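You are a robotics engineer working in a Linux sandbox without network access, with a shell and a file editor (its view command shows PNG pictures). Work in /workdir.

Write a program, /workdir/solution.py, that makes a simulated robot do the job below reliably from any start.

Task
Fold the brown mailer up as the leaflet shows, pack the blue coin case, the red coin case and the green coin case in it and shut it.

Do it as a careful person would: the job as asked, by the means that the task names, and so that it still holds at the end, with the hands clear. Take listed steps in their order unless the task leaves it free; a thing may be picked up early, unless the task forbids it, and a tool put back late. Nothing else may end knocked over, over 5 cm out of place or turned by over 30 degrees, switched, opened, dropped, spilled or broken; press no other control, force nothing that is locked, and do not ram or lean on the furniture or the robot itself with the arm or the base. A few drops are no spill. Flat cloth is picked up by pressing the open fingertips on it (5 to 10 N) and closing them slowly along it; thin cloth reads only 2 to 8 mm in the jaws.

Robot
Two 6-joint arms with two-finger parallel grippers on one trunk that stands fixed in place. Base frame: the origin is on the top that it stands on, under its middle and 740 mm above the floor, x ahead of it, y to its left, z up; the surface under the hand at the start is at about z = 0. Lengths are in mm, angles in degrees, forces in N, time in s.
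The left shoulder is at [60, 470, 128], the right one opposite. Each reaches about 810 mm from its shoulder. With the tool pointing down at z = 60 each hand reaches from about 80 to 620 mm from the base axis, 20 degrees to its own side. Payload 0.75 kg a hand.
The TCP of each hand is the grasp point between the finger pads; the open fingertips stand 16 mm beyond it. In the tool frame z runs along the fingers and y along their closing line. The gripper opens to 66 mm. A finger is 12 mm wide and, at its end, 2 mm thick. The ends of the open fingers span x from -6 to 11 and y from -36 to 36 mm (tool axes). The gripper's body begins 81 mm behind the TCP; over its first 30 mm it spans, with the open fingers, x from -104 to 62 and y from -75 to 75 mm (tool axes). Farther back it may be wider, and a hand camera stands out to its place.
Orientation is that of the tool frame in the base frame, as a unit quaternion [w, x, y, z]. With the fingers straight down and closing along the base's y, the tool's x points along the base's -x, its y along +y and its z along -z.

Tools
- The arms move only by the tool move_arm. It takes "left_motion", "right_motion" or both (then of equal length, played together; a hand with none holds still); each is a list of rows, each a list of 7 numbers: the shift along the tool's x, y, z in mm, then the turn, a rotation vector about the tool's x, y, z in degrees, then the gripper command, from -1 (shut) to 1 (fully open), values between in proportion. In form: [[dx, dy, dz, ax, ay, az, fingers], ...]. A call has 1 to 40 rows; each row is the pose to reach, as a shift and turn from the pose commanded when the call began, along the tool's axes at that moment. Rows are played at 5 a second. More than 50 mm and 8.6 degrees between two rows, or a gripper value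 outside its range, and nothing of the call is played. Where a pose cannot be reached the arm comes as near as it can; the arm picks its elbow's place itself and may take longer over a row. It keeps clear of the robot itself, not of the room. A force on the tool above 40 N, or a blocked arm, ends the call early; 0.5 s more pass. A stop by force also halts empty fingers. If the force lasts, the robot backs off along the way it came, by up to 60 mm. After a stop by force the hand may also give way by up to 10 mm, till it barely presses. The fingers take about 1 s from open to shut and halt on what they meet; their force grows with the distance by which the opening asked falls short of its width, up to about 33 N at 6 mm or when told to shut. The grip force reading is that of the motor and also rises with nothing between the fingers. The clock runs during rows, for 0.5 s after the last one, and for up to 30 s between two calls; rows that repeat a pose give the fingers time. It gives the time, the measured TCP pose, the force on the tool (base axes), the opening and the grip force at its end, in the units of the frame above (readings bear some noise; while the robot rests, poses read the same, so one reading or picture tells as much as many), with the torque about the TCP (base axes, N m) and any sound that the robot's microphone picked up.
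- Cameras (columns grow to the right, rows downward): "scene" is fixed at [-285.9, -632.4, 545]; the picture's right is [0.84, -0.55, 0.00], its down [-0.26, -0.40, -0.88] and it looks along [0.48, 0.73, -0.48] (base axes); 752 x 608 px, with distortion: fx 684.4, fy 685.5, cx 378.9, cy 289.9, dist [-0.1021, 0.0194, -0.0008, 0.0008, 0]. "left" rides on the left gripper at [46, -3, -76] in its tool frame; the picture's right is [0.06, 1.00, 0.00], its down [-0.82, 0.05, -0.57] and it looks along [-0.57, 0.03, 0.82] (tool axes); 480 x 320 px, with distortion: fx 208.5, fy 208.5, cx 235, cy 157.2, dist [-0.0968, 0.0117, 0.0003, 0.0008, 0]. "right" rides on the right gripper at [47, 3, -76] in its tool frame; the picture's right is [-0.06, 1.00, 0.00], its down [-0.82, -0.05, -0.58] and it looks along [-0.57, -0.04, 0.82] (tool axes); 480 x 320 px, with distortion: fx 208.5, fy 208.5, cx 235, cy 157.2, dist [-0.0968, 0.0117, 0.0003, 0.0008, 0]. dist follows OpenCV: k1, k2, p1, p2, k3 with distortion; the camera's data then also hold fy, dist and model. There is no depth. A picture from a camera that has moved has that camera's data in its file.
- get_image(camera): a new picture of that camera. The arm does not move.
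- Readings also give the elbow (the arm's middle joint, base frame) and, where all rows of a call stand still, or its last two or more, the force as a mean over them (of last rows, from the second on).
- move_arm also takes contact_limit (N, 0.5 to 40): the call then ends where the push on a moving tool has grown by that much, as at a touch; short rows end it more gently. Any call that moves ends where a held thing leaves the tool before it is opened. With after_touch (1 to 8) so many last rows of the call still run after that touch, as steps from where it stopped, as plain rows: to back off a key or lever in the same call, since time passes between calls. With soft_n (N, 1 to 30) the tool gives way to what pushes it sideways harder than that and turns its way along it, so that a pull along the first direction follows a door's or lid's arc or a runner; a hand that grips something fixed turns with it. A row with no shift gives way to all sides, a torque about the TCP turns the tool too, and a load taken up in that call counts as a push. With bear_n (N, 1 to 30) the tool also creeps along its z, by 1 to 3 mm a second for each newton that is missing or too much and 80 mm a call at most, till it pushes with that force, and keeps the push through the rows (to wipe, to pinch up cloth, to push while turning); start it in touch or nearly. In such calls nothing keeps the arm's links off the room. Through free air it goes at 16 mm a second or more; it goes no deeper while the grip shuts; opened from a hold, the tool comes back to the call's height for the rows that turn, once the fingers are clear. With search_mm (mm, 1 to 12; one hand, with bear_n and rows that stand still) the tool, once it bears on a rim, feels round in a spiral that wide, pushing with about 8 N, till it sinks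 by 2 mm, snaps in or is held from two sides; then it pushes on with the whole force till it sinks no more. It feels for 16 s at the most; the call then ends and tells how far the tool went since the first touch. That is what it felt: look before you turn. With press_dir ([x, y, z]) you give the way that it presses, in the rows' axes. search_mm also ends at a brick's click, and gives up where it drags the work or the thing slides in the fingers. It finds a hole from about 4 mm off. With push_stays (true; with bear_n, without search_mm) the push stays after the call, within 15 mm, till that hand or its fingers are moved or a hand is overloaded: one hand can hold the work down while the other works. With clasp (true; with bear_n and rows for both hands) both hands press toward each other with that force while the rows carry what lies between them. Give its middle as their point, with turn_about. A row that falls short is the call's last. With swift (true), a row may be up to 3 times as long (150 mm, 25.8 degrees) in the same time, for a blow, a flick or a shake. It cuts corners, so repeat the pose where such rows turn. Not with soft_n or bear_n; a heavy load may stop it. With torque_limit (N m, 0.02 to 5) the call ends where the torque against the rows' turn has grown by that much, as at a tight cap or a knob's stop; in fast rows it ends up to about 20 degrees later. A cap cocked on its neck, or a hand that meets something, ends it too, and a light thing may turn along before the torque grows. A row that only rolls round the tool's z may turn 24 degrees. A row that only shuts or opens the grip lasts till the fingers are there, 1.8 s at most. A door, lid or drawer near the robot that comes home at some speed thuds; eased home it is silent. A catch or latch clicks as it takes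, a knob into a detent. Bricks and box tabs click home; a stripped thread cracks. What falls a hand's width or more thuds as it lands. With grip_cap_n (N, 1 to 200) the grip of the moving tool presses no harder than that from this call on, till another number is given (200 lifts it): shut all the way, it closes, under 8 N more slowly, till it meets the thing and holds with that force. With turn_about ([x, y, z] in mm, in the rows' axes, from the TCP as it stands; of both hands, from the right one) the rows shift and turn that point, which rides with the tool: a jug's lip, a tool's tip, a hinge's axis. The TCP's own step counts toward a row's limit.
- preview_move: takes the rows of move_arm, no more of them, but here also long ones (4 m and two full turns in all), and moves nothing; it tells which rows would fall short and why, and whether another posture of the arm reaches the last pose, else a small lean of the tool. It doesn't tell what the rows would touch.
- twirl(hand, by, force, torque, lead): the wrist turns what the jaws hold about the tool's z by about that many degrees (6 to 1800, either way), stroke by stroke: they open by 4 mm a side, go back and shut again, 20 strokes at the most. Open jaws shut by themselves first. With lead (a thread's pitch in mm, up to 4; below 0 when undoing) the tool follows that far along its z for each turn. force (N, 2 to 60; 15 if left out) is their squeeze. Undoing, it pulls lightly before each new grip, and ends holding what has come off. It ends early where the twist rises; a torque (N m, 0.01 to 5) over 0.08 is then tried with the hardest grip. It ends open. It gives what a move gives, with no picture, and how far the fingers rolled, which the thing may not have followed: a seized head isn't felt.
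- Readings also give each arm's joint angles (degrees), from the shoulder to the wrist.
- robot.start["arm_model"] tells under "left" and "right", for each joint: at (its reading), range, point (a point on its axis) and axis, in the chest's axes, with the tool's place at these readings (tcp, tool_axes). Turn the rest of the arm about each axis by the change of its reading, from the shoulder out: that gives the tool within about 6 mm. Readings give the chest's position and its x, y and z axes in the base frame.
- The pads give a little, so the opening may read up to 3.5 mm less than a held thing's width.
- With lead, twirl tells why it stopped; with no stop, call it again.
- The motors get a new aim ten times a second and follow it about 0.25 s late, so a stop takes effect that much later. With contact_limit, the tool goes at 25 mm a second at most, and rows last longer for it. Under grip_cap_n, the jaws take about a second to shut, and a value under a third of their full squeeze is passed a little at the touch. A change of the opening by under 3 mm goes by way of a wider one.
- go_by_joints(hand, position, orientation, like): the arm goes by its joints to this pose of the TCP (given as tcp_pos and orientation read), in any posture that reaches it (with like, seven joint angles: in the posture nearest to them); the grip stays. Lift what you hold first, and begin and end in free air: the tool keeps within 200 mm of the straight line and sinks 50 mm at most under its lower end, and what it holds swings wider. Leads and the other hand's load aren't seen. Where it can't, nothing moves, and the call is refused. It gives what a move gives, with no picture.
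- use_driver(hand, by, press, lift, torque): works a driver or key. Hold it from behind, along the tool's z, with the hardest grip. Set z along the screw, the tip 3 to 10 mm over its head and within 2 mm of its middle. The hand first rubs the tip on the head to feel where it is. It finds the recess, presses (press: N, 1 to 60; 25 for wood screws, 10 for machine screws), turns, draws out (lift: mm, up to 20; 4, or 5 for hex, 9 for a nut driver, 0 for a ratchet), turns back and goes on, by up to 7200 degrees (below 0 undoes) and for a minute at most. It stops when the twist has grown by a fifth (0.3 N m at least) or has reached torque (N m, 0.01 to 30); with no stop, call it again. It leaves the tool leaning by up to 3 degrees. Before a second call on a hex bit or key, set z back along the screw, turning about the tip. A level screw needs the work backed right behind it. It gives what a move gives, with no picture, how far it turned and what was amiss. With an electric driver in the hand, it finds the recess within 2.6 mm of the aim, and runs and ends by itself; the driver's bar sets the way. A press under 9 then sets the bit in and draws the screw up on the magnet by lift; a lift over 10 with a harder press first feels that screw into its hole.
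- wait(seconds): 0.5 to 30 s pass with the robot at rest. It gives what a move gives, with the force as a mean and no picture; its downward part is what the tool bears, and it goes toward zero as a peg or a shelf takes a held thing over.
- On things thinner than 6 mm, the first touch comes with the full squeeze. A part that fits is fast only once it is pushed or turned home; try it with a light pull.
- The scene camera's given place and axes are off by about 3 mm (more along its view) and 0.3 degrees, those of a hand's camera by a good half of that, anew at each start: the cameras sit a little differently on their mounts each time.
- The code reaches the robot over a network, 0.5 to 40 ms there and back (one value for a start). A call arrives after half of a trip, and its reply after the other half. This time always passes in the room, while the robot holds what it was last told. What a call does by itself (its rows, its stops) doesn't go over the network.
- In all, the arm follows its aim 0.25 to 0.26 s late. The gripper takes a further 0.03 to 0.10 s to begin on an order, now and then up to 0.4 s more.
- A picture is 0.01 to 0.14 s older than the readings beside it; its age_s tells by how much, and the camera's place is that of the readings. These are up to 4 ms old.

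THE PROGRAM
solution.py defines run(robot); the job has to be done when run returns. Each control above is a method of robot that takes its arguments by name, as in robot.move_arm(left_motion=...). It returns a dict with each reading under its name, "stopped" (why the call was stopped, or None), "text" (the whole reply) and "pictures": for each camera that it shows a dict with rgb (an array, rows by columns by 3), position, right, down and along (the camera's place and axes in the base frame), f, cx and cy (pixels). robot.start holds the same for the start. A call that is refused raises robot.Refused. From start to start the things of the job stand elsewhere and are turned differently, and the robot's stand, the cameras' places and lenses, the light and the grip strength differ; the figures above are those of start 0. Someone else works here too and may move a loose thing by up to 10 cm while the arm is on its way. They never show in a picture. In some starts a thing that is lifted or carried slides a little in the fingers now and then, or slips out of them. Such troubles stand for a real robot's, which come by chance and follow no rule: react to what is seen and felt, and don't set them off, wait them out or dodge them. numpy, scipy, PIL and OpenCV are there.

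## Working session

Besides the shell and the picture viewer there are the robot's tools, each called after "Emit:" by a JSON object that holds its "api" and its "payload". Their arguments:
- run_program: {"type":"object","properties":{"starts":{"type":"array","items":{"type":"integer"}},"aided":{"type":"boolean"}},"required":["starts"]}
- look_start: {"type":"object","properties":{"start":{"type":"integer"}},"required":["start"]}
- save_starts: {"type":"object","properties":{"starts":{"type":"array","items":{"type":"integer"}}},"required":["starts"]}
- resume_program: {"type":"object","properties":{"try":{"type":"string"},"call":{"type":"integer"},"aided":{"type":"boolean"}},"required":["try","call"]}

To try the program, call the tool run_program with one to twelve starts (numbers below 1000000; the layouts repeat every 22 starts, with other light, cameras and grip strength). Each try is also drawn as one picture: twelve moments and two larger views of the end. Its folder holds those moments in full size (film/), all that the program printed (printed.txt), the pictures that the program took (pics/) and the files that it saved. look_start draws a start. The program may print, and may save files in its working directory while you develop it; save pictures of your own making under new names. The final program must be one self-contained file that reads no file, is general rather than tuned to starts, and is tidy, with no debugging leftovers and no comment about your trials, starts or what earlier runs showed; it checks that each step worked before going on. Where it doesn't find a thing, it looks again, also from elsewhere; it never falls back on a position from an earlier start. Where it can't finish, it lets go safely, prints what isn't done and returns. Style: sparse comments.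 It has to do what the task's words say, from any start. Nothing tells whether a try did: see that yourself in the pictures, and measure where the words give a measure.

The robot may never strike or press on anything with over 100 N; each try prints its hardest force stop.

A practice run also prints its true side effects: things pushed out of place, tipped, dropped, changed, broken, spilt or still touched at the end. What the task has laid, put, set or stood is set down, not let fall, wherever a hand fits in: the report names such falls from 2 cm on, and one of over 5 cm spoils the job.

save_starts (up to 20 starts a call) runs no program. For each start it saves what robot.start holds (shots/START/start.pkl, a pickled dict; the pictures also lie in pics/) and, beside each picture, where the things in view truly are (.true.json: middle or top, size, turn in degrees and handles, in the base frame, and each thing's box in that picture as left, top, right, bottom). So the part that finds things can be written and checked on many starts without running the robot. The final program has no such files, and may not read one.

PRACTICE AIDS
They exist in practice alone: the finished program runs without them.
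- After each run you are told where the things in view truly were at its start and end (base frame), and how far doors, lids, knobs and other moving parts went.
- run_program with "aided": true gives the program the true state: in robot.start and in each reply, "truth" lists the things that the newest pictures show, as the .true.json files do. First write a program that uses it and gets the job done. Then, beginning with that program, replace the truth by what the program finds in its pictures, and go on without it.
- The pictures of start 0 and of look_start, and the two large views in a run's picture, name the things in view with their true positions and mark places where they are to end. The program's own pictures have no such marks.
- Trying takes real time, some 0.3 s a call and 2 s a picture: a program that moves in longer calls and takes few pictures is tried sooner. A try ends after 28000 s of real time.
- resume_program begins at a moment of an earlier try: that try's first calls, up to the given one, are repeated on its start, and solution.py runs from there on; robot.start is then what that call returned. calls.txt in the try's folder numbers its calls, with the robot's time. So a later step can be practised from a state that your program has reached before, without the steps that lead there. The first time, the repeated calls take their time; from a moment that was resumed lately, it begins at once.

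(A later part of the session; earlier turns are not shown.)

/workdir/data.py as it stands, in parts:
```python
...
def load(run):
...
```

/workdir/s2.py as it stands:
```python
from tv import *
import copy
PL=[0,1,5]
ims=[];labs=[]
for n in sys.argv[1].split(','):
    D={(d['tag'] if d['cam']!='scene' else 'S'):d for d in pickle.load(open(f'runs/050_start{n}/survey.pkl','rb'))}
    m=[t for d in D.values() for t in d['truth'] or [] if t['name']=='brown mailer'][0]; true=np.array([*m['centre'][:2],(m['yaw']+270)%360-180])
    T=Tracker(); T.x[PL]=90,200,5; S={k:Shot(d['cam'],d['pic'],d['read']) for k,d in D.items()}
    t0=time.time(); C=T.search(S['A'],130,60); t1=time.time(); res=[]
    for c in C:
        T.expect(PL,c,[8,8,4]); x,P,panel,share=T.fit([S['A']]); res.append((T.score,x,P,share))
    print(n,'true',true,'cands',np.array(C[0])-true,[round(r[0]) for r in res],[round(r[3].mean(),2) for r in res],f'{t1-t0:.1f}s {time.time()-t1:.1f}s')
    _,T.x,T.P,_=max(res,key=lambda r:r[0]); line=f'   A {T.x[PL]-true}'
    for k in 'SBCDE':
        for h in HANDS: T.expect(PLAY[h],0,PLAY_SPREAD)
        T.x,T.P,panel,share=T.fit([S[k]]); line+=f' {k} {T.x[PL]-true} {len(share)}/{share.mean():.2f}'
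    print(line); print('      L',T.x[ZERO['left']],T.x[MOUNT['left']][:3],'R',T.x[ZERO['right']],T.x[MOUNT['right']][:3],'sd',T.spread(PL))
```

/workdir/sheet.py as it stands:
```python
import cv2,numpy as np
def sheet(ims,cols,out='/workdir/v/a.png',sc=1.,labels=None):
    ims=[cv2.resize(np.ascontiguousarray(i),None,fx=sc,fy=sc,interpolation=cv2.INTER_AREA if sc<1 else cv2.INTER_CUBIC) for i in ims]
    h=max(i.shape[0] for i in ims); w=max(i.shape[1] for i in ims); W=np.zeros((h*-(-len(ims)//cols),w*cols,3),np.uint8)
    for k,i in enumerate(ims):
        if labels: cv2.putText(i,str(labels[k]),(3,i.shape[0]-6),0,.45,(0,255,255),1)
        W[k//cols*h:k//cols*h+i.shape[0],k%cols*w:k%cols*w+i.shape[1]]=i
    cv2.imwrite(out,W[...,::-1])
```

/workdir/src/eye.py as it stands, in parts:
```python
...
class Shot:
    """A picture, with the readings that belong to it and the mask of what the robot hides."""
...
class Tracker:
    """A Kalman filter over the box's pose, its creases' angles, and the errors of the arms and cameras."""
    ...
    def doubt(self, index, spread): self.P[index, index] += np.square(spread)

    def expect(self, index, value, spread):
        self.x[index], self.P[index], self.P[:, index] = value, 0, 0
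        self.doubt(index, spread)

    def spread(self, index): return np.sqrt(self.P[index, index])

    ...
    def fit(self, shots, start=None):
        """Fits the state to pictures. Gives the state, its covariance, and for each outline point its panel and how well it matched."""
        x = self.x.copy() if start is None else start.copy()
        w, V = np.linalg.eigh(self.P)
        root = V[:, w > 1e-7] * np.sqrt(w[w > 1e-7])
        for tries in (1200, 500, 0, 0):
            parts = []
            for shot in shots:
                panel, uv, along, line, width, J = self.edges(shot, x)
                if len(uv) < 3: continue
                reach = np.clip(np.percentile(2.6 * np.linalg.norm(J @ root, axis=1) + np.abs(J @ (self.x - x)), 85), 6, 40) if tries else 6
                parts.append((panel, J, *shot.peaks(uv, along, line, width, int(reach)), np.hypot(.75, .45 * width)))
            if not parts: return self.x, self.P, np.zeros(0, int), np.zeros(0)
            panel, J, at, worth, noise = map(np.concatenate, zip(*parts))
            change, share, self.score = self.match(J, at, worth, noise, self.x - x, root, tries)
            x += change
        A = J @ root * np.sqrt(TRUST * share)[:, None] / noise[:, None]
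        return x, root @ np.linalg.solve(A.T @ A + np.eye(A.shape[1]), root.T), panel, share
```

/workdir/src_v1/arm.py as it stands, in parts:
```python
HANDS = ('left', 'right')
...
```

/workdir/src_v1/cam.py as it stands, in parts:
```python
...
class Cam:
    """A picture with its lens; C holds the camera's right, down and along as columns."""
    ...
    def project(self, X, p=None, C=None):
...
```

```bash
cd /workdir && python3 - <<'E'
s=open('src/eye.py').read()
s=s.replace("for tries in (1200, 500, 0, 0):","for tries in (1200, 500, 0, 0) if start is None else (0, 0):")
open('src/eye.py','w').write(s)
s=open('s2.py').read()
s=s.replace("_,T.x,T.P,_=max(res,key=lambda r:r[0]);","_,x,_,_=max(res,key=lambda r:r[0]); T.expect(PL,x[PL],[60,60,30]); T.x,T.P,*_=T.fit([S['A']],x);")
s=s.replace("    print(n,'true'","    if 0: print(n,'true'").replace("print(line);","print(n,line);")
open('s2.py','w').write(s)
E
OMP_NUM_THREADS=1 python3 s2.py 0,1,2,3,4,8,9,10,12,13,14,17
```

```text
0    A [-4.1  8.2  2.8] S [-3.3  2.7  0.9] 176/0.67 B [-1.4  2.9  0.8] 168/0.64 C [-1.1  2.3  0.9] 159/0.67 D [-1.4  2.2  0.8] 163/0.72 E [-1.6  1.8  0.8] 213/0.66
      L [ 1.   0.4  0.1 -4.  -0.5  2.4] [0.9 0.4 0.4] R [-0.3  0.1 -0.1  2.  -0.4  0.9] [0.2 0.3 0.5] sd [2.4 1.6 0.3]
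1    A [-12.   -6.7   3.9] S [-7.8 -5.2  0.5] 142/0.57 B [-10.6  -3.9   0.6] 185/0.63 C [-9.2 -2.5  0.6] 158/0.68 D [-10.1  -0.6   0.5] 165/0.65 E [-10.1  -0.    0.5] 159/0.66
      L [-0.1 -0.2 -0.3  0.1  3.1 -5.8] [ 0.3  1.1 -0.5] R [-0.8 -0.2  0.5  3.2  1.7 -0.5] [-0.   0.1 -1. ] sd [2.3 1.8 0.3]
2    A [-9.1 -7.2 -2.5] S [-10.8  -3.5   0. ] 184/0.63 B [-10.3  -4.1   0. ] 171/0.65 C [-9.5 -4.5 -0. ] 164/0.64 D [-6.9 -3.8  0.2] 161/0.71 E [-6.3 -3.   0.3] 200/0.66
      L [-0.7 -0.2  0.   2.3  1.6  0.3] [ 1.1  0.8 -0.6] R [ 1.5  0.4  0.6 -3.7 -0.7  1.6] [-0.8 -0.7  0.5] sd [2.5 1.5 0.3]
3    A [-1.9 10.1  3.7] S [-2.8  5.3  0.8] 224/0.65 B [-0.3  4.2  0.7] 178/0.64 C [-0.5  3.7  0.7] 165/0.64 D [-1.3  3.6  0.6] 166/0.62 E [-1.5  3.3  0.6] 193/0.58
      L [ 0.7  0.3 -0.1 -2.9  0.  -1. ] [0.6 1.2 0.6] R [-0.2 -0.2  0.1  2.2 -0.8 -4.7] [ 0.6  0.6 -0.1] sd [2.3 1.6 0.2]
4    A [ 0.4 -0.6  4.4] S [-2.   0.6  0.6] 175/0.63 B [-0.5  1.6  0.5] 158/0.66 C [2.4 1.9 0.4] 156/0.70 D [2.8 1.  0.4] 175/0.66 E [ 2.9 -0.1  0.4] 165/0.64
      L [ 1.   0.4 -0.4 -3.  -1.2 -1.5] [0.9 0.6 0.8] R [ 0.4  0.2  0.  -0.7 -1.3 -0.1] [1.3 0.3 0.8] sd [2.3 1.7 0.3]
8    A [-4.1  1.9  0.2] S [-5.1 -0.4  0.3] 187/0.59 B [-3.7  1.6  0.3] 183/0.59 C [-1.7  2.2  0.2] 175/0.62 D [-2.1  2.7  0.2] 178/0.61 E [-1.6  2.8  0.3] 163/0.63
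      L [ 0.2  0.2  0.3 -1.2  0.1  1.1] [-0.2  0.6  1.3] R [-0.3 -0.   0.2  1.  -0.  -1. ] [ 0.4 -0.1 -0.2] sd [2.4 1.7 0.3]
9    A [-6.5  5.2 -1.5] S [-5.2  3.  -0.4] 161/0.67 B [-4.3  2.3 -0.4] 168/0.68 C [-4.6  1.8 -0.4] 155/0.65 D [-4.5  0.9 -0.4] 146/0.67 E [-4.   0.8 -0.4] 190/0.67
      L [ 0.4  0.2 -0.1 -0.8  0.7  2.8] [ 1.   1.1 -0.3] R [ 0.6  0.1  0.1 -0.5 -0.8 -2.2] [ 0.2 -1.4 -0.7] sd [2.5 1.7 0.3]
10    A [-10.8   0.1  -1.1] S [-8.7  1.3 -0.6] 193/0.62 B [-6.   1.5 -0.6] 160/0.66 C [-6.4  1.  -0.6] 149/0.67 D [-4.9  2.  -0.4] 164/0.65 E [-3.6  2.2 -0.2] 182/0.64
      L [-0.6  0.1  0.4 -0.2  1.5 -0.2] [0.8 1.3 2.2] R [ 0.2 -0.3 -0.3  1.7 -1.1  0.8] [0.1 0.6 0.7] sd [2.4 1.7 0.3]
12    A [ 2.7  4.2 -3. ] S [ 3.1  4.3 -3. ] 15/0.13 B [ 2.8  3.8 -2.3] 162/0.62 C [ 2.6  0.4 -0.9] 162/0.65 D [ 3.8  3.7 -0.4] 158/0.66 E [4.4 3.4 0.2] 182/0.63
      L [-0.7 -0.1  0.1  0.8 -0.6  2.4] [0.3 1.6 0.9] R [-0.8 -0.8 -0.3  3.6 -1.7  1.3] [ 0.9  1.  -0.6] sd [2.7 1.8 0.5]
13    A [-10.2   0.1   4.7] S [-8.9 -0.5  0.8] 144/0.62 B [-7.7  0.2  0.8] 166/0.63 C [-6.8  0.5  0.8] 149/0.64 D [-6.6  0.8  0.8] 157/0.63 E [-7.9  1.4  0.5] 200/0.62
      L [ 0.5  0.1  0.2 -2.1  1.1 -3.6] [0.6 0.3 0.4] R [ 0.2 -0.1  0.1  0.3  1.1  1.4] [-0.9  0.7 -0.2] sd [2.4 1.7 0.3]
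14    A [ 0.3  2.8 -5.6] S [-0.2  1.2 -0.9] 119/0.49 B [-1.4  1.4 -0.8] 160/0.61 C [-1.9  0.5 -0.6] 152/0.64 D [-1.3  2.  -0.6] 166/0.69 E [-1.   2.2 -0.4] 170/0.66
      L [-0.7 -0.2  0.3  1.   1.3  5.2] [-0.1  0.6 -0.3] R [-0.1 -0.2  0.1  0.8  0.1 -2.3] [ 0.1  0.4 -0.1] sd [2.6 1.7 0.4]
17    A [-4.8 -2.   0.4] S [-3.1 -2.3  0.6] 167/0.69 B [-2.8 -2.3  0.6] 189/0.69 C [-2.6 -2.   0.6] 165/0.65 D [-1.5 -0.9  0.7] 165/0.67 E [-1.2 -0.6  0.7] 187/0.69
      L [-0.4 -0.  -0.1  0.7  0.2 -1. ] [0.2 0.5 0.7] R [ 0.3 -0.2  0.6 -1.2  0.5  1.9] [ 0.4 -0.3 -1.3] sd [2.3 1.6 0.3]
```

```bash
cd /workdir && cat > s3.py <<'E'
from tv import *
PL=[0,1,5]; Z=[]
for n in sys.argv[1].split(','):
    D={(d['tag'] if d['cam']!='scene' else 'S'):d for d in pickle.load(open(f'runs/050_start{n}/survey.pkl','rb'))}
    m=[t for d in D.values() for t in d['truth'] or [] if t['name']=='brown mailer'][0]; true=np.array([*m['centre'][:2],(m['yaw']+270)%360-180])
    T=Tracker(); S={k:Shot(d['cam'],d['pic'],d['read']) for k,d in D.items()}
    for h in HANDS: T.doubt(ZERO[h],1.); T.doubt(MOUNT[h][:3],1.5)
    T.doubt(SCENE,[3,3,4,.2,.2,.2])
    T.expect(PL,true,[.3,.3,.3]); line=''
    for k in 'SCBAGFDE':
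        for h in HANDS: T.expect(PLAY[h],0,PLAY_SPREAD)
        x,P,panel,share=T.fit([S[k]])
        if len(share)>30 and share.mean()>.48: T.x,T.P=x,P
        line+=f' {k} {len(share)}/{share.mean() if len(share) else 0:.2f}'
    print(n,line,'S',T.x[SCENE].round(2)); print('      L',T.x[ZERO['left']],T.x[MOUNT['left']],'R',T.x[ZERO['right']],T.x[MOUNT['right']])
    Z.append(T.x[:48])
Z=np.array(Z); np.set_printoptions(precision=2)
for nm,i in [('S',SCENE)]+[(h+k,I[h]) for h in HANDS for k,I in (('Z',ZERO),('M',MOUNT))]: print(nm,Z[:,i].mean(0),Z[:,i].std(0),'sd',T.spread(i))
E
OMP_NUM_THREADS=1 python3 s3.py 0,1,2,3,4,8,9,10,12,13,14,17 2>&1 | grep -v Warn
```

```text
0  S 176/0.68 C 159/0.66 B 168/0.64 A 197/0.64 G 89/0.61 F 90/0.65 D 163/0.71 E 212/0.66 S [-0.2 -2.6  1.3 -0.  -0.   0.2]
      L [ 1.3  0.6  0.  -4.4 -0.7  2.3] [ 1.3 -0.   0.  -0.   0.1  0. ] R [-0.6 -0.2  0.5  2.3 -0.6  1. ] [ 0.2  0.6  0.2 -0.  -0.1 -0. ]
1  S 142/0.59 C 158/0.68 B 185/0.63 A 171/0.64 G 83/0.60 F 69/0.65 D 164/0.63 E 159/0.65 S [-2.7 -0.1  3.1  0.1 -0.2  0.2]
      L [-1.2  0.5 -0.8 -0.5  3.  -7.5] [ 1.9  1.2 -1.2  0.   0.1  0.1] R [-1.5 -0.2  0.3  2.8  1.9 -0.2] [-0.  -0.1 -0.2 -0.   0.   0. ]
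2  S 184/0.63 C 164/0.65 B 171/0.63 A 187/0.62 G 75/0.60 F 57/0.64 D 161/0.73 E 201/0.67 S [ 3.7 -1.6  2.9 -0.1  0.3  0.1]
      L [-1.4 -0.4  0.3  1.9  1.7 -0.7] [ 2.4  1.4 -0.6 -0.1  0.   0. ] R [ 1.1  0.9  0.1 -3.7 -0.8  1.5] [-1.2 -0.9  1.3  0.2 -0.  -0. ]
3  S 224/0.64 C 165/0.63 B 179/0.64 A 188/0.64 G 98/0.57 F 107/0.57 D 165/0.61 E 192/0.60 S [ 0.2  1.1  1.1 -0.2  0.1 -0.1]
      L [ 0.8  0.9 -0.6 -3.1 -0.2 -1. ] [ 1.   1.3  0.2 -0.1  0.   0. ] R [-0.6 -0.5  0.8  2.7 -1.  -5.1] [ 1.1  1.9 -0.9 -0.1 -0.1 -0.1]
4  S 176/0.61 C 156/0.70 B 158/0.65 A 195/0.68 G 79/0.58 F 50/0.64 D 176/0.63 E 164/0.64 S [ 0.7 -2.7  2.8  0.2  0.1  0. ]
      L [ 1.6  0.7 -0.5 -3.  -1.  -1. ] [ 0.8  0.8  0.7  0.1 -0.  -0. ] R [ 0.5 -0.1  0.7 -0.4 -1.7 -0.2] [ 1.8  0.2  0.9 -0.   0.1  0. ]
8  S 187/0.57 C 174/0.62 B 184/0.59 A 167/0.61 G 112/0.57 F 90/0.62 D 178/0.61 E 163/0.61 S [ 1.2 -1.2  4.9  0.1  0.2  0. ]
      L [ 0.4  0.8 -0.3 -1.4  0.1  1.2] [-0.5  0.8  1.7  0.1 -0.  -0. ] R [-0.6  0.2  0.1  1.2  0.2 -1.3] [ 0.1  0.7 -2.1 -0.   0.   0. ]
9  S 161/0.65 C 155/0.65 B 168/0.68 A 191/0.67 G 107/0.56 F 94/0.60 D 146/0.68 E 191/0.67 S [ 0.2 -0.1  0.8  0.2  0.1 -0. ]
      L [-0.1  0.5 -0.3 -1.   0.6  2.7] [ 1.7  1.4 -0.8 -0.   0.1  0. ] R [ 0.1  0.1 -0.  -0.3 -0.8 -3. ] [ 0.1 -2.2 -0.5  0.1 -0.1 -0.1]
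10  S 193/0.61 C 149/0.68 B 160/0.66 A 205/0.65 G 116/0.56 F 64/0.64 D 164/0.64 E 182/0.65 S [ 0.8 -1.7  2.9  0.3  0.1 -0.4]
      L [-1.   0.5 -0.  -0.3  1.4 -0.4] [ 1.   1.7  2.1 -0.1 -0.  -0. ] R [-0.4 -0.3 -0.2  2.3 -1.1 -0. ] [-0.   0.7  0.3 -0.1  0.   0. ]
12  S 16/0.24 C 162/0.67 B 163/0.63 A 176/0.67 G 94/0.59 F 81/0.60 D 158/0.64 E 183/0.65 S [-0.  0. -0. -0.  0. -0.]
      L [-0.2  0.2 -0.1  1.1 -0.8  3.1] [-0.1  2.3  0.4 -0.2 -0.1 -0.1] R [-0.7 -1.3  0.8  4.2 -2.3  0.8] [ 0.9  2.5 -2.5 -0.1  0.   0. ]
13  S 143/0.61 C 148/0.65 B 165/0.64 A 193/0.61 G 91/0.59 F 68/0.62 D 158/0.63 E 200/0.62 S [-0.3 -0.6  1.   0.   0.   0.1]
      L [-0.2  0.6 -0.2 -2.6  0.8 -4.8] [ 1.7 -0.  -0.   0.   0.1  0.1] R [-0.2 -0.2 -0.  -0.3  1.3  1.8] [-1.   1.5  0.1  0.  -0.1 -0.1]
14  S 118/0.50 C 152/0.64 B 160/0.61 A 196/0.63 G 74/0.61 F 58/0.62 D 167/0.68 E 166/0.64 S [-0.2  1.1  0.2 -0.3 -0.   0.1]
      L [-0.9  0.2  0.1  1.   1.2  5.2] [-0.3  0.9 -0.8 -0.  -0.  -0. ] R [-0.1 -0.3  0.1  0.5  0.3 -2.3] [ 0.3  1.4 -0.3  0.  -0.  -0. ]
17  S 167/0.69 C 164/0.67 B 188/0.69 A 167/0.65 G 117/0.66 F 116/0.66 D 165/0.68 E 187/0.69 S [ 1.1  0.7  2.6  0.  -0.1  0.2]
      L [-0.4 -0.1 -0.1  0.5  0.3 -1.4] [ 0.4  0.7  0.8 -0.1  0.   0. ] R [ 0.2  0.1  0.2 -1.3  0.4  2.2] [ 0.6  0.4 -2.9  0.   0.1  0.1]
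S [ 0.37 -0.63  1.96  0.03  0.04  0.03] [1.41 1.26 1.38 0.16 0.12 0.16] sd [3.08 2.45 3.26 0.13 0.17 0.17]
leftZ [-0.12  0.41 -0.21 -0.97  0.52 -0.2 ] [0.93 0.35 0.3  1.87 1.14 3.35] sd [0.33 0.35 0.41 0.23 0.37 0.43]
leftM [ 0.94  1.03  0.21 -0.03  0.03  0.01] [0.89 0.64 0.97 0.07 0.07 0.05] sd [1.01 0.99 1.77 0.15 0.18 0.19]
rightZ [-0.24 -0.15  0.28  0.83 -0.35 -0.39] [0.64 0.48 0.32 2.08 1.16 2.09] sd [0.13 0.25 0.36 0.18 0.34 0.28]
rightM [ 0.25  0.56 -0.56 -0.01 -0.01 -0.01] [0.79 1.2  1.26 0.08 0.07 0.05] sd [0.9  0.85 1.58 0.13 0.16 0.18]
```

```bash
cd /workdir && cat > s4.py <<'E'
from tv import *
ims=[];labs=[]
for n in '0,1,2,4,8,9,10,12,13,17'.split(','):
    D={(d['tag'] if d['cam']!='scene' else 'S'):d for d in pickle.load(open(f'runs/050_start{n}/survey.pkl','rb'))}
    T={t['name']:t for d in D.values() for t in d['truth'] or []}
    for k in 'FGAS':
        c=Cam(D[k]['pic']); uv=c.project(np.array(T['red coin case']['centre'])).astype(int)
        im=np.pad(c.rgb,((200,200),(200,200),(0,0))); u,v=np.clip(uv,0,[c.w,c.h])+200
        ims.append(im[v-90:v+90,u-115:u+115]); labs.append(n+k)
sheet(ims,8,labels=labs)
E
python3 s4.py
```

```text
(no output)
```

View /workdir/v/a.png

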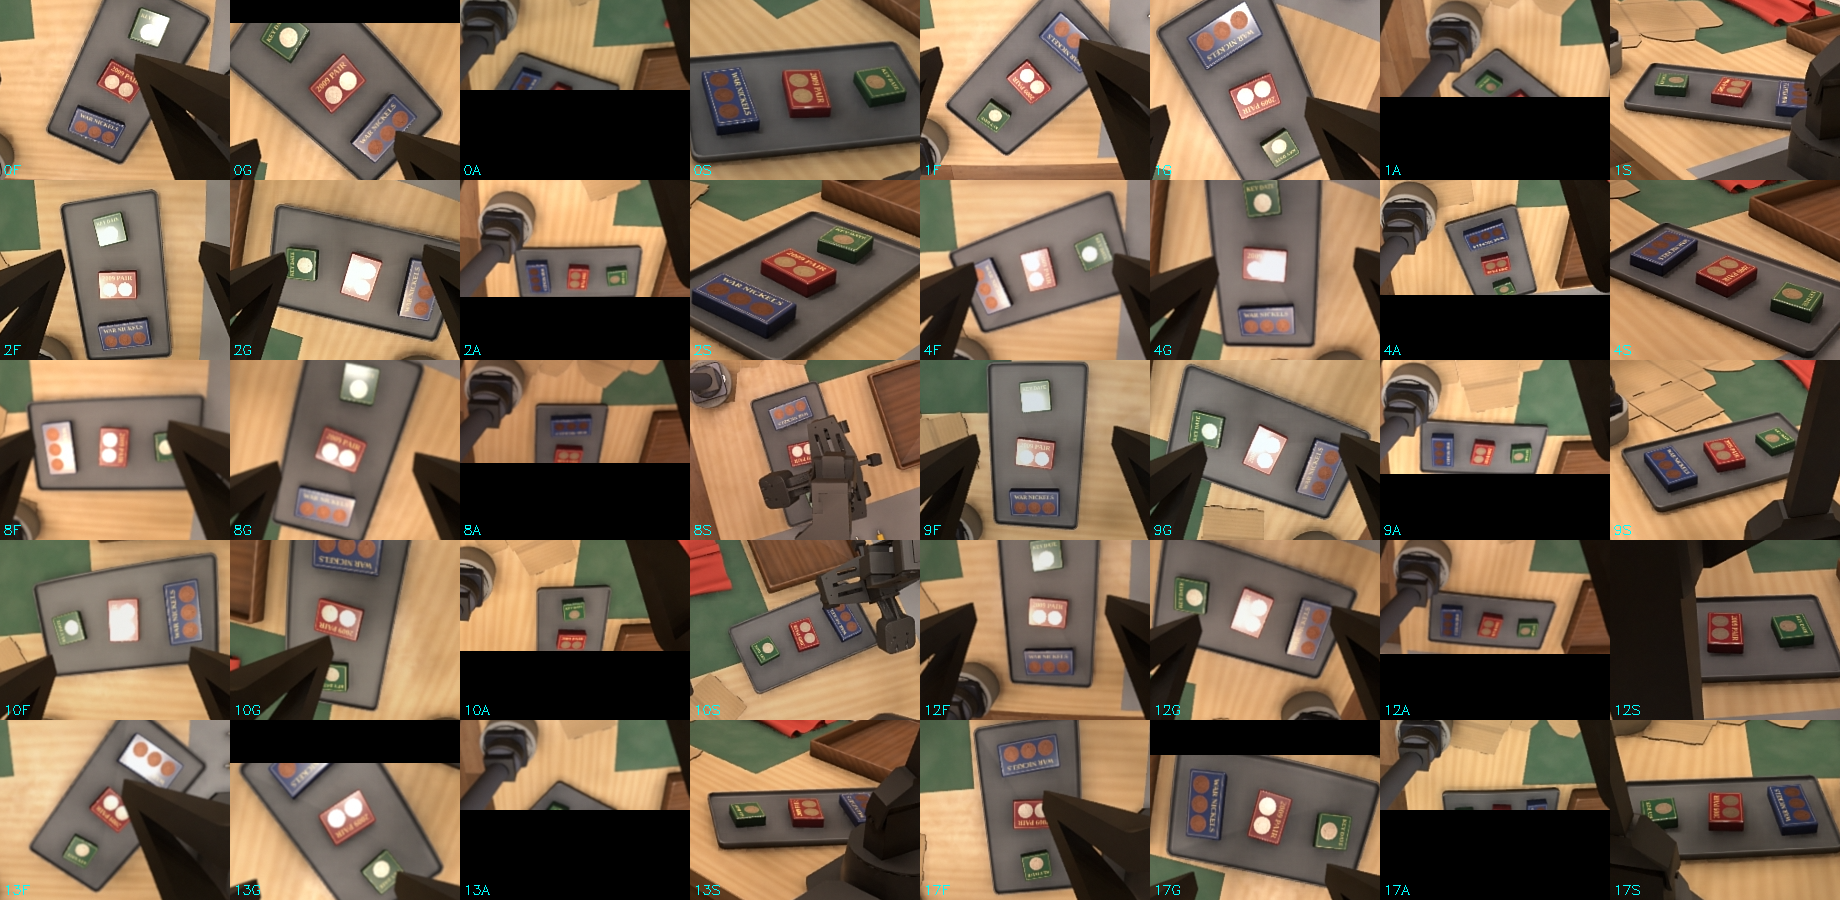

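```bash
cd /workdir && for r in 036_start7 042_start7 044_start7 047_start7 048_start7 049_start7; do echo "## $r"; grep -E '^\[|^==' runs/$r/notes.txt | grep -vE ' (90|45|100|130|105|50|held|half|top|rocked (in|out)|at \w+|let go|down) t=' | sed -E 's/ t=[0-9.]+//; s/\.0\b//g; s/^\[[0-9]+\] //' | cut -c1-170; done | awk '!s[$0]++' | head -150
```

```text
## 036_start7
== free_of_cloth 0 0
start [127, 150, 2] -85 0 
drawn out [41, 143, 1] -81 0 
drawn out [17, 143, 2] -80 0 
drawn out [13, 144, 2] -80 0 
== lay_out 27 25.4
dragged by [10. 71.] [24, 215, 1] -83 0 
dragged by [-8.1 -3. ] [18, 215, 2] -83 0 
== front_wall 36 32.9
holding [15, 218, 2] -83 0 
begun [15, 218, 5] -83 4 back=3.7 front=12.9
front free [16, 217, 2] -83 0 front=83.5 Lfront ear=-6.2 Rfront ear=-6.2
== to_station 55 59.9
pinched [19, 215, 2] -84 0 front=88.2 Lfront ear=-6.2 Rfront ear=-6.2
shifted to [ 55. 194.  21.] [59, 193, 2] -69 0 front=89.5 Lfront ear=-6.2 Rfront ear=-6.2
== crease_back 63 69.3
creased [59, 190, 2] -69 0 back=7.6 front=89.7 Lfront ear=-6.2 Louter=0.9 Rfront ear=-6.2 Router=0.9
released [59, 189, 9] -69 8 front=83.7 Lfront ear=-6.2 Louter=0.8 Rfront ear=-6.2
== back_wall 87 87.2
under [58, 189, 2] -69 0 back=13.3 front=83.5 lid=2.9 Rfront ear=-6.2
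lid free [58, 189, 2] -69 0 back=79.6 front=83.5 lid=9.4 Rback ear=-1.1 Rfront ear=-6.2 tuck=1.5
== end 111 118.4
## 042_start7
== press_back 111 118.4
behind [57, 187, 2] -69 0 back=78.4 Lback ear=-1.1 lid=9.1 Rback ear=-1.1 Rfront ear=-6.2 tuck=1.5
back free [57, 186, 2] -69 0 back=87.6 front=79.6 lid=9.8 Rback ear=-10.2 Rfront ear=-6.2 tuck=1.4
== right_hold 126 141.4
begin [58, 184, 2] -69 0 back=87.1 front=79.6 lid=9.7 Rback ear=-10.2 Rfront ear=-6.2 tuck=1.4
pinched [62, 187, 2] -69 0 back=85.7 front=87.3 Lback ear=-10.2 Lfront ear=-6.2 lid=9.4 Rfront ear=-6.2
shifted to [152. 193.  39.] [156, 196, 2] -51 0 back=85 front=87.6 Lback ear=-10.2 Lfront ear=-6.2 lid=9.4
== right_ears 139 158.9
before back ear [156, 196, 2] -51 0 front=87.4 Lback ear=-10.2 Lfront ear=-6.2 Rback ear=-10.2
back ear free [156, 197, 2] -50 0 front=87.5 Lback ear=-10.2 Lfront ear=-6.2 Rback ear=83 Rfront ear=-6.2
shifted [147, 175, 2] -41 0 front=86.6 Lback ear=-10.2 Lfront ear=-6.2 Rback ear=82.9 Rfront ear=-6.2
lean [147, 175, 2] -41 0 front=86.6 Lback ear=-10.2 Lfront ear=-6.2 Rback ear=82.9 Rfront ear=-6.2
ear pinched [147, 174, 2] -41 0 back=72.7 front=86.5 Lfront ear=-6.2 Rback ear=88.7 Rfront ear=-6.2
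back righted [147, 172, 2] -41 0 front=86.8 Lfront ear=-6.2 lid=9 Rback ear=83 Rfront ear=-6.2
before front ear [147, 172, 2] -41 0 back=74.9 front=86.6 Lback ear=-10.2 Lfront ear=-6.2 Rfront ear=-6.2
front ear free [146, 173, 2] -41 0 front=86.5 Lback ear=-10.2 Lfront ear=-6.1 Rback ear=82.9 Rfront ear=94.4
== right_wall 172 197.4
before flap [146, 173, 2] -41 0 back=74.9 front=86.5 Lback ear=-10.2 Lfront ear=-6.1 Rback ear=82.9
lifted [146, 175, 13] -41 5 back=75 front=86.5 Lback ear=-9.7 Lfront ear=-6.1 Louter=3.7 Ltop=1 Rback ear=82.9
hooked [145, 176, 2] -40 0 back=75 front=87 Lback ear=-9.6 Lfront ear=-6.1 Louter=0.9 Ltop=1 Rback ear=82.9 Rfront ear=94.4 Rinner=4.9 Router=10.5 Rtop=5.6
flap up [145, 175, 2] -40 0 front=86.8 Lback ear=-9.6 Lfront ear=-6.1 Louter=0.9 Ltop=1 lid=9 Rback ear=87.3 Rinner=6.3 Router=83.3 Rtop=7.1
rolled [145, 175, 2] -40 0 back=75.5 front=86.8 Lfront ear=-6.1 Louter=0.9 Ltop=1 lid=9 Rback ear=97.5 Rinner=14 Router=90.6 Rtop=61.1
astride [145, 174, 2] -40 0 back=76.2 front=86.9 Lfront ear=-6.1 Louter=0.9 Ltop=1 lid=9 Rback ear=86.7 Rinner=12.1 Router=80.8 Rtop=75.8
squeezed [146, 174, 2] -40 0 back=77.8 front=87 Lback ear=-9.6 Lfront ear=-6.1 Louter=0.8 Ltop=1 Rback ear=89.4 Rinner=112.4 Router=89.5 Rtop=50.9
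pressed [146, 174, 2] -40 0 back=78.1 front=87 Lback ear=-9.6 Lfront ear=-6.1 Louter=0.8 Ltop=1 Rback ear=89.4 Rinner=112.6 Router=89.5 Rtop=50.8
opened [146, 174, 2] -40 0 back=78.5 front=86.9 Lback ear=-9.6 Lfront ear=-6.1 Louter=0.8 Ltop=1 Rback ear=89.2 Rinner=100.4 Router=88.8 Rtop=53.7
side free [146, 172, 2] -41 0 front=87.4 Lback ear=-9.6 Lfront ear=-6.1 Louter=0.8 Ltop=1 lid=8.9 Rback ear=83 Rinner=60.5 Router=49.9 Rtop=38.7
== end 200 220.2
## 044_start7
== right_wall 172 198.1
before flap [146, 172, 2] -41 0 back=83.6 front=86.5 Lback ear=-10.2 Lfront ear=-6.1
lifted [146, 175, 12] -41 5 back=83.4 front=86.2 Lback ear=-10.2 Lfront ear=-6.1 Louter=3.7
hooked [145, 176, 2] -40 0 back=83.2 front=86.7 Lback ear=-10.2 Lfront ear=-6.1 Louter=0.9 Ltop=0.8 Rback ear=83.2 Rfront ear=95 Rinner=5 Router=9.6 Rtop=5.6
flap up [145, 175, 2] -40 0 front=86.7 Lfront ear=-6.1 Louter=0.9 lid=9 Rback ear=88.1 Rfront ear=95 Rinner=6.3 Router=83.2 Rtop=7.1
rolled [145, 175, 2] -40 0 back=82.5 front=86.6 Lfront ear=-6.1 Louter=0.9 lid=8.9 Rback ear=91.5 Rfront ear=95 Rinner=12.5 Router=90.6 Rtop=64.2
astride [145, 174, 2] -40 0 front=86.7 Lfront ear=-6.1 Louter=0.9 lid=8.9 Rback ear=88.2 Rfront ear=95 Rinner=9.6 Router=83.6 Rtop=75.4
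== right_click 189 215.2
near [145, 173, 2] -41 0 back=83.5 front=87.2 Lfront ear=-6.1 Louter=0.8 Rback ear=89.2 Rfront ear=90.3 Rinner=68.1 Router=88.6 Rtop=87.7
nearer [145, 172, 2] -41 0 back=83.8 front=87.1 Lfront ear=-6.1 Louter=0.8 Rback ear=89.3 Rfront ear=89.4 Rinner=93.6 Router=89 Rtop=76.5
squeezed [146, 173, 2] -41 0 back=83.8 front=86.8 Lfront ear=-6.1 Louter=0.8 Rback ear=90 Rfront ear=90 Rinner=111.5 Router=90.4 Rtop=68.5
eased [146, 172, 2] -41 0 back=83.8 front=86.8 Lfront ear=-6.1 Louter=0.8 Rback ear=89.4 Rfront ear=89.5 Rinner=100.6 Router=89.6 Rtop=78.5
opened [146, 172, 2] -41 0 back=83.8 front=86.8 Lfront ear=-6.1 Louter=0.8 Rback ear=89.4 Rfront ear=89.5 Rinner=100.6 Router=89.6 Rtop=78.5
side free [146, 172, 2] -41 0 front=86.8 Lfront ear=-6.1 Louter=0.8 lid=8.9 Rback ear=89.4 Rfront ear=89.5 Rinner=100.6 Router=89.6 Rtop=78.5
== end 205 227.6
## 047_start7
squeezed [146, 172, 2] -41 0 back=83.5 front=86.7 Lback ear=-10.2 Lfront ear=-6.1 Louter=0.8 lid=8.9 Rinner=111.6 Router=90.4 Rtop=68.4
side free [146, 172, 2] -41 0 back=83.5 front=86.7 Lback ear=-10.2 Lfront ear=-6.1 Louter=0.8 lid=8.9 Rinner=100.7 Router=89.6 Rtop=78.4
== left_hold 200 225.3
seated [146, 172, 2] -41 0 back=83.5 front=86.7 Lfront ear=-6.1 Louter=0.8 lid=8.9 Rback ear=89.6 Rinner=98.5 Router=90.1 Rtop=81.9
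after seat [146, 172, 2] -41 0 back=83.5 front=86.7 Lfront ear=-6.1 Louter=0.8 lid=8.9 Rback ear=89.4 Rinner=97.5 Router=89.5 Rtop=81.7
side pinched [148, 173, 2] -42 0 back=83.5 front=86.7 Lfront ear=-6.1 Rinner=99.1 Router=90.1 Rtop=81.4
shifted [108, 148, 2] -26 0 back=83.5 front=86.7 Lback ear=-10.2 lid=8.8 Rinner=99.4 Router=90.2 Rtop=81
== left_ears 217 244.4
before back ear [108, 148, 2] -26 0 back=83.5 front=86.7 Lback ear=-10.1 lid=8.8 Rinner=99.4 Router=90.2 Rtop=81
back ear free [109, 148, 2] -26 0 front=86.6 Lback ear=90.9 Lfront ear=-6.1 Rback ear=89.8 Rfront ear=89.8 Rinner=99.4 Router=90.2 Rtop=81
before front ear [109, 148, 2] -26 0 front=86.6 Lfront ear=-6.1 Rback ear=89.8 Rfront ear=89.8 Rinner=99.4 Router=90.2 Rtop=81
front ear free [109, 148, 2] -27 0 front=86.6 Lback ear=90.9 Lfront ear=90 Rback ear=89.8 Rinner=99.4 Router=90.2 Rtop=81
== left_wall 238 270.3
before flap [109, 148, 2] -27 0 back=83.5 front=86.6 Rback ear=89.8 Rfront ear=89.7 Rinner=99.4 Router=90.2 Rtop=81
lifted [107, 148, 9] -26 4 back=83.5 front=86.6 Rback ear=89.5 Rfront ear=89.5 Rinner=99.9 Router=89.6 Rtop=80.5
hooked [109, 149, 2] -26 0 front=86.6 Lfront ear=89.9 Linner=3.3 Louter=7.8 Ltop=3.9 Rback ear=90 Rfront ear=90 Rinner=99.8 Router=90.4 Rtop=80.6
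flap up [109, 149, 2] -27 0 front=86.6 Lfront ear=89.9 Linner=6.1 Louter=84 Ltop=7 Rback ear=89.8 Rfront ear=89.8 Rinner=99.6 Router=90.3 Rtop=80.8
rolled [109, 149, 2] -27 0 front=86.6 Lback ear=90.9 Lfront ear=90.1 Linner=12.4 Louter=90.4 Ltop=64.4 lid=8.8 Rback ear=89.8 Rinner=99.6 Router=90.3 Rtop=80.8
astride [109, 150, 2] -27 0 front=86.6 Lback ear=90.9 Lfront ear=90 Linner=9.1 Louter=82 Ltop=78.8 Rback ear=89.9 Rinner=99.6 Router=90.3 Rtop=80.8
squeezed [109, 149, 2] -26 0 front=86.5 Lback ear=90 Lfront ear=90 Linner=111.1 Louter=90.4 Ltop=68.9 Rinner=99.6 Router=90.4 Rtop=80.8
side free [109, 149, 2] -26 0 Lback ear=89.5 Lfront ear=89.5 Linner=100 Louter=89.6 Ltop=79.2 Rback ear=89.9 Rfront ear=89.9 Rinner=99.6 Router=90.4 Rtop=80.8
== end 266 297
## 048_start7
== to_packing 266 297
shifted [144, 129, 2] -29 0 back=84.4 front=86.5 lid=8.8 Rback ear=89.5 Rfront ear=89.5 Rinner=99.6 Router=89.8 Rtop=80.8 tuck=1.2
== pack_blue 273 305.9
over blue [145, 129, 2] -29 0 Lback ear=89.5 Linner=100 Louter=89.6 Ltop=79.2 lid=8.8 Rfront ear=89.5 Rtop=79.6 tuck=1.2
holding blue [145, 129, 2] -29 0 Lback ear=89.5 Linner=100 Louter=89.6 Ltop=79.2 lid=8.8 Rfront ear=89.5 tuck=1.2
over box [145, 129, 2] -29 0 back=84.4 front=86.5 Lback ear=89.5 Linner=100 Louter=89.6 Ltop=79.2 lid=8.8 Rinner=99.6 Rtop=79.6 tuck=1.2
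packed [145, 129, 2] -29 0 back=84.4 front=86.5 lid=8.8 Rback ear=89.4 Rfront ear=89.5 Rinner=99.6 Router=89.6 Rtop=79.6 tuck=1.2
== pack_red 288 326.4
over red [145, 129, 2] -29 0 back=84.4 Lback ear=89.5 Linner=100 Louter=89.6 Ltop=79.2 lid=8.8 tuck=1.2
holding red [145, 129, 2] -29 0 back=84.4 Lback ear=89.5 Linner=100 Louter=89.6 Ltop=79.2 lid=8.8 tuck=1.2
over box [145, 129, 2] -29 0 back=84.4 front=86.5 Ltop=79.2 lid=8.8 Rback ear=89.4 Rfront ear=89.5 Rinner=99.6 Router=89.6 Rtop=79.6 tuck=1.2
== pack_green 303 347.7
over green [145, 129, 2] -29 0 back=84.4 Lback ear=89.5 Linner=100 Louter=89.6 Ltop=79.2 lid=8.8 tuck=1.2
holding green [145, 129, 2] -29 0 back=84.4 Lback ear=89.5 Linner=100 Louter=89.6 Ltop=79.2 lid=8.8 tuck=1.2
over box [145, 129, 2] -29 0 back=84.4 front=86.5 Linner=100 Louter=89.6 Ltop=79.2 lid=8.8 Rfront ear=89.5 Rinner=99.6 Router=89.6 Rtop=79.6 tuck=1.2
== to_lid 318 369.8
side pinched [144, 131, 2] -29 0 back=84.4 front=86.5 Linner=100 lid=8.8 Rback ear=89.5 Rfront ear=89.5 Rinner=101 Router=89.8 Rtop=79.4
shifted [225, 148, 3] -88 2 back=84.4 front=86.5 Lfront ear=89.5 Linner=100 lid=8.8 Rback ear=89.9 Rfront ear=89.9 Rinner=101.8 Router=90.4 Rtop=78.5
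== left_wing 326 379.2
before wing [225, 148, 3] -88 1 back=84.4 front=86.5 Lback ear=89.5 Ltop=79.2 lid=8.8 Rfront ear=89.8 Rinner=101.8 Router=90.3 Rtop=78.5
wing free [225, 148, 2] -89 0 back=85 front=86.4 Lback ear=89.5 Lwing=90.8 Ltop=79.2 lid=6.5 Rfront ear=90 Rinner=101.9 Router=90.4 Rtop=78.4
== right_wing 339 395
side pinched [224, 151, 2] -89 0 Lback ear=89.5 Lfront ear=89.5 Linner=101.1 Lwing=90.8 Louter=89.7 Ltop=79.3 Rback ear=89.5 Rfront ear=89.5 Rinner=101.6 Router=89.7 Rtop
before wing [225, 154, 2] -88 0 back=85 front=86.4 Lback ear=89.6 Lfront ear=89.6 Linner=101 Lwing=90.7 Louter=90.1 Ltop=79.3 lid=6.5 Rtop=77.2
wing free [224, 156, 2] -89 0 back=86.8 front=86.4 Lback ear=89.8 Lfront ear=89.8 Linner=101.3 Lwing=90.7 Louter=90.3 Ltop=79 lid=6.1 Rwing=83.5 Rtop=79.6
== to_closing 360 422.1
shifted [199, 127, 2] -109 0 back=86.8 front=86.4 Lback ear=89.6 Lfront ear=89.6 Linner=101.5 Lwing=90.6 Louter=90.1 Ltop=78.9 lid=6.1 Rback ear=89.5 Rwing=83.5
backstop [198, 127, 2] -110 0 back=87 front=86.4 Lback ear=89.8 Lfront ear=89.8 Linner=101.5 Lwing=90.6 Louter=90.3 Ltop=78.9 lid=6.5 Rback ear=89.5 Rwing=83.5
== tuck 369 434.6
over tuck [191, 130, 2] -113 0 back=87 Lback ear=89.5 Linner=101.3 Lwing=90.6 lid=6.7 Rback ear=89.5 Rinner=99.6 Rwing=83.5 Router=89.6 Rtop=79.6 tuck=1.1
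tuck pinched [191, 130, 2] -113 0 back=87 Lback ear=89.5 Linner=101.3 Lwing=90.6 lid=7.3 Rback ear=89.5 Rinner=99.6 Rwing=83.5 Router=89.6 Rtop=79.5
tuck free [191, 132, 2] -111 0 back=87 Lback ear=89.5 Linner=101.3 Lwing=90.6 lid=6.4 Rback ear=89.5 Rinner=99.6 Rwing=83.5 Router=89.6 Rtop=79.5 tuck=54.8
== close 381 451.3
over lid [191, 132, 2] -111 0 back=87 front=86.4 Lback ear=89.5 Linner=101.3 Lwing=90.6 lid=6.4 Rback ear=89.5 Rinner=99.6 Rwing=83.5 Router=89.6 Rtop=79.5 tuck=54.8
closing 1 [191, 133, 2] -111 0 back=87.1 front=86.4 Lback ear=89.5 Linner=101.3 Lwing=90.6 Louter=89.6 Ltop=77.9 lid=23.5 Rback ear=89.5 Rinner=99.6 Rwing=83.5 Router=89.
closing 2 [191, 133, 2] -111 0 back=87.5 front=86.4 Linner=101.3 Louter=89.6 Ltop=77.9 lid=32.6 Rback ear=89.5 Rinner=96.7 Rwing=82.6 Router=89.6 Rtop=83.7 tuck=103.8
closing 3 [188, 134, 2] -111 0 back=91.3 front=86.4 Louter=89.6 lid=42.2 Rback ear=89.5 Rwing=87.3 Router=89.6 Rtop=95 tuck=59.7
closing 4 [189, 133, 7] -110 5 back=91.3 front=86.4 Louter=89.6 lid=57.8 Rback ear=89.5 Rwing=88.1 Router=89.5 Rtop=93.8 tuck=51.7
== end 395 462.2
## 049_start7
side pinched [224, 151, 2] -89 0 front=86.4 Lfront ear=89.5 Linner=101.1 Lwing=90.8 Louter=89.7 Ltop=79.2 Rback ear=89.5 Rfront ear=89.5 Rinner=101.6 Router=89.7 Rtop=78.
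before wing [225, 153, 2] -89 0 back=85 front=86.4 Lfront ear=89.5 Linner=101.1 Lwing=90.7 Louter=89.9 Ltop=79.3 lid=6.5 Rback ear=89.5 Rtop=77.1
wing off [225, 155, 2] -89 0 front=86.4 Lfront ear=89.7 Linner=101.3 Lwing=90.7 Louter=90.1 Ltop=79.1 lid=7.3 Rback ear=89.5 Rinner=99.9 Rwing=100.1 Rtop=79.3
wing free [225, 155, 2] -89 0 back=88 front=86.4 Lfront ear=89.7 Linner=101.3 Lwing=90.7 Louter=90.1 Ltop=79.1 lid=7.3 Rback ear=89.5 Rwing=100.1 Rtop=79.3
== to_closing 365 425.4
shifted [200, 127, 2] -109 0 back=88 front=86.4 Lfront ear=89.7 Linner=101.5 Lwing=90.6 Louter=90.2 Ltop=78.8 lid=7.3 Rback ear=89.5 Rinner=99.9 Rwing=100
backstop [200, 127, 2] -109 0 back=88 front=86.4 Lfront ear=89.8 Linner=101.6 Lwing=90.6 Louter=90.3 Ltop=78.8 lid=7.3 Rback ear=89.5 Rinner=99.9 Rwing=100
== tuck 374 438.2
over tuck [200, 127, 2] -109 0 back=88 front=86.4 Lwing=90.6 lid=7.3 Rback ear=89.5 Rfront ear=89.5 Rinner=99.9 Rwing=100 Router=89.6 Rtop=79.3 tuck=1.1
tuck pinched [200, 127, 2] -109 0 back=88 front=86.4 Lwing=90.6 lid=8 Rback ear=89.5 Rfront ear=89.5 Rinner=99.9 Rwing=100 Router=89.6 Rtop=79.3 tuck=-1.2
tuck free [199, 128, 2] -107 0 back=88 front=86.4 Lwing=90.6 Louter=89.6 lid=6.4 Rback ear=89.5 Rinner=99.9 Rwing=100 Router=89.6 Rtop=79.3 tuck=53.8
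== close 386 455.4
over lid [199, 128, 2] -107 0 back=88 front=86.4 Lwing=90.6 Louter=89.6 lid=6.4 Rback ear=89.5 Rinner=99.9 Rwing=100 Router=89.6 Rtop=79.3 tuck=53.8
closing 1 [199, 128, 2] -107 0 back=88 front=86.4 Linner=101.4 Lwing=90.6 Louter=89.6 Ltop=77.8 lid=22.9 Rback ear=89.5 Rinner=99.9 Rwing=100 Router=89.6 Rtop=79.3 tuck=8
closing 2 [199, 128, 2] -107 0 back=88.1 front=86.4 Linner=101.4 Louter=89.6 Ltop=77.8 lid=47.7 Rback ear=89.5 Rwing=100 Router=89.6 Rtop=79.3 tuck=92.2
closing 3 [201, 128, 2] -109 0 back=88.1 front=86.4 Louter=89.6 Ltop=77.8 lid=65.3 Rback ear=89.5 Rfront ear=89.5 Rwing=100 Router=89.6 Rtop=79.3 tuck=94.6
closing 4 [201, 128, 2] -109 0 back=88.2 front=85.9 Louter=89.6 Ltop=77.8 lid=73.7 Rback ear=89.5 Rfront ear=89.5 Rinner=99.9 Rwing=99.9 Router=89.6 Rtop=79.3 tuck=96.4
== press_lid 400 465.1
```

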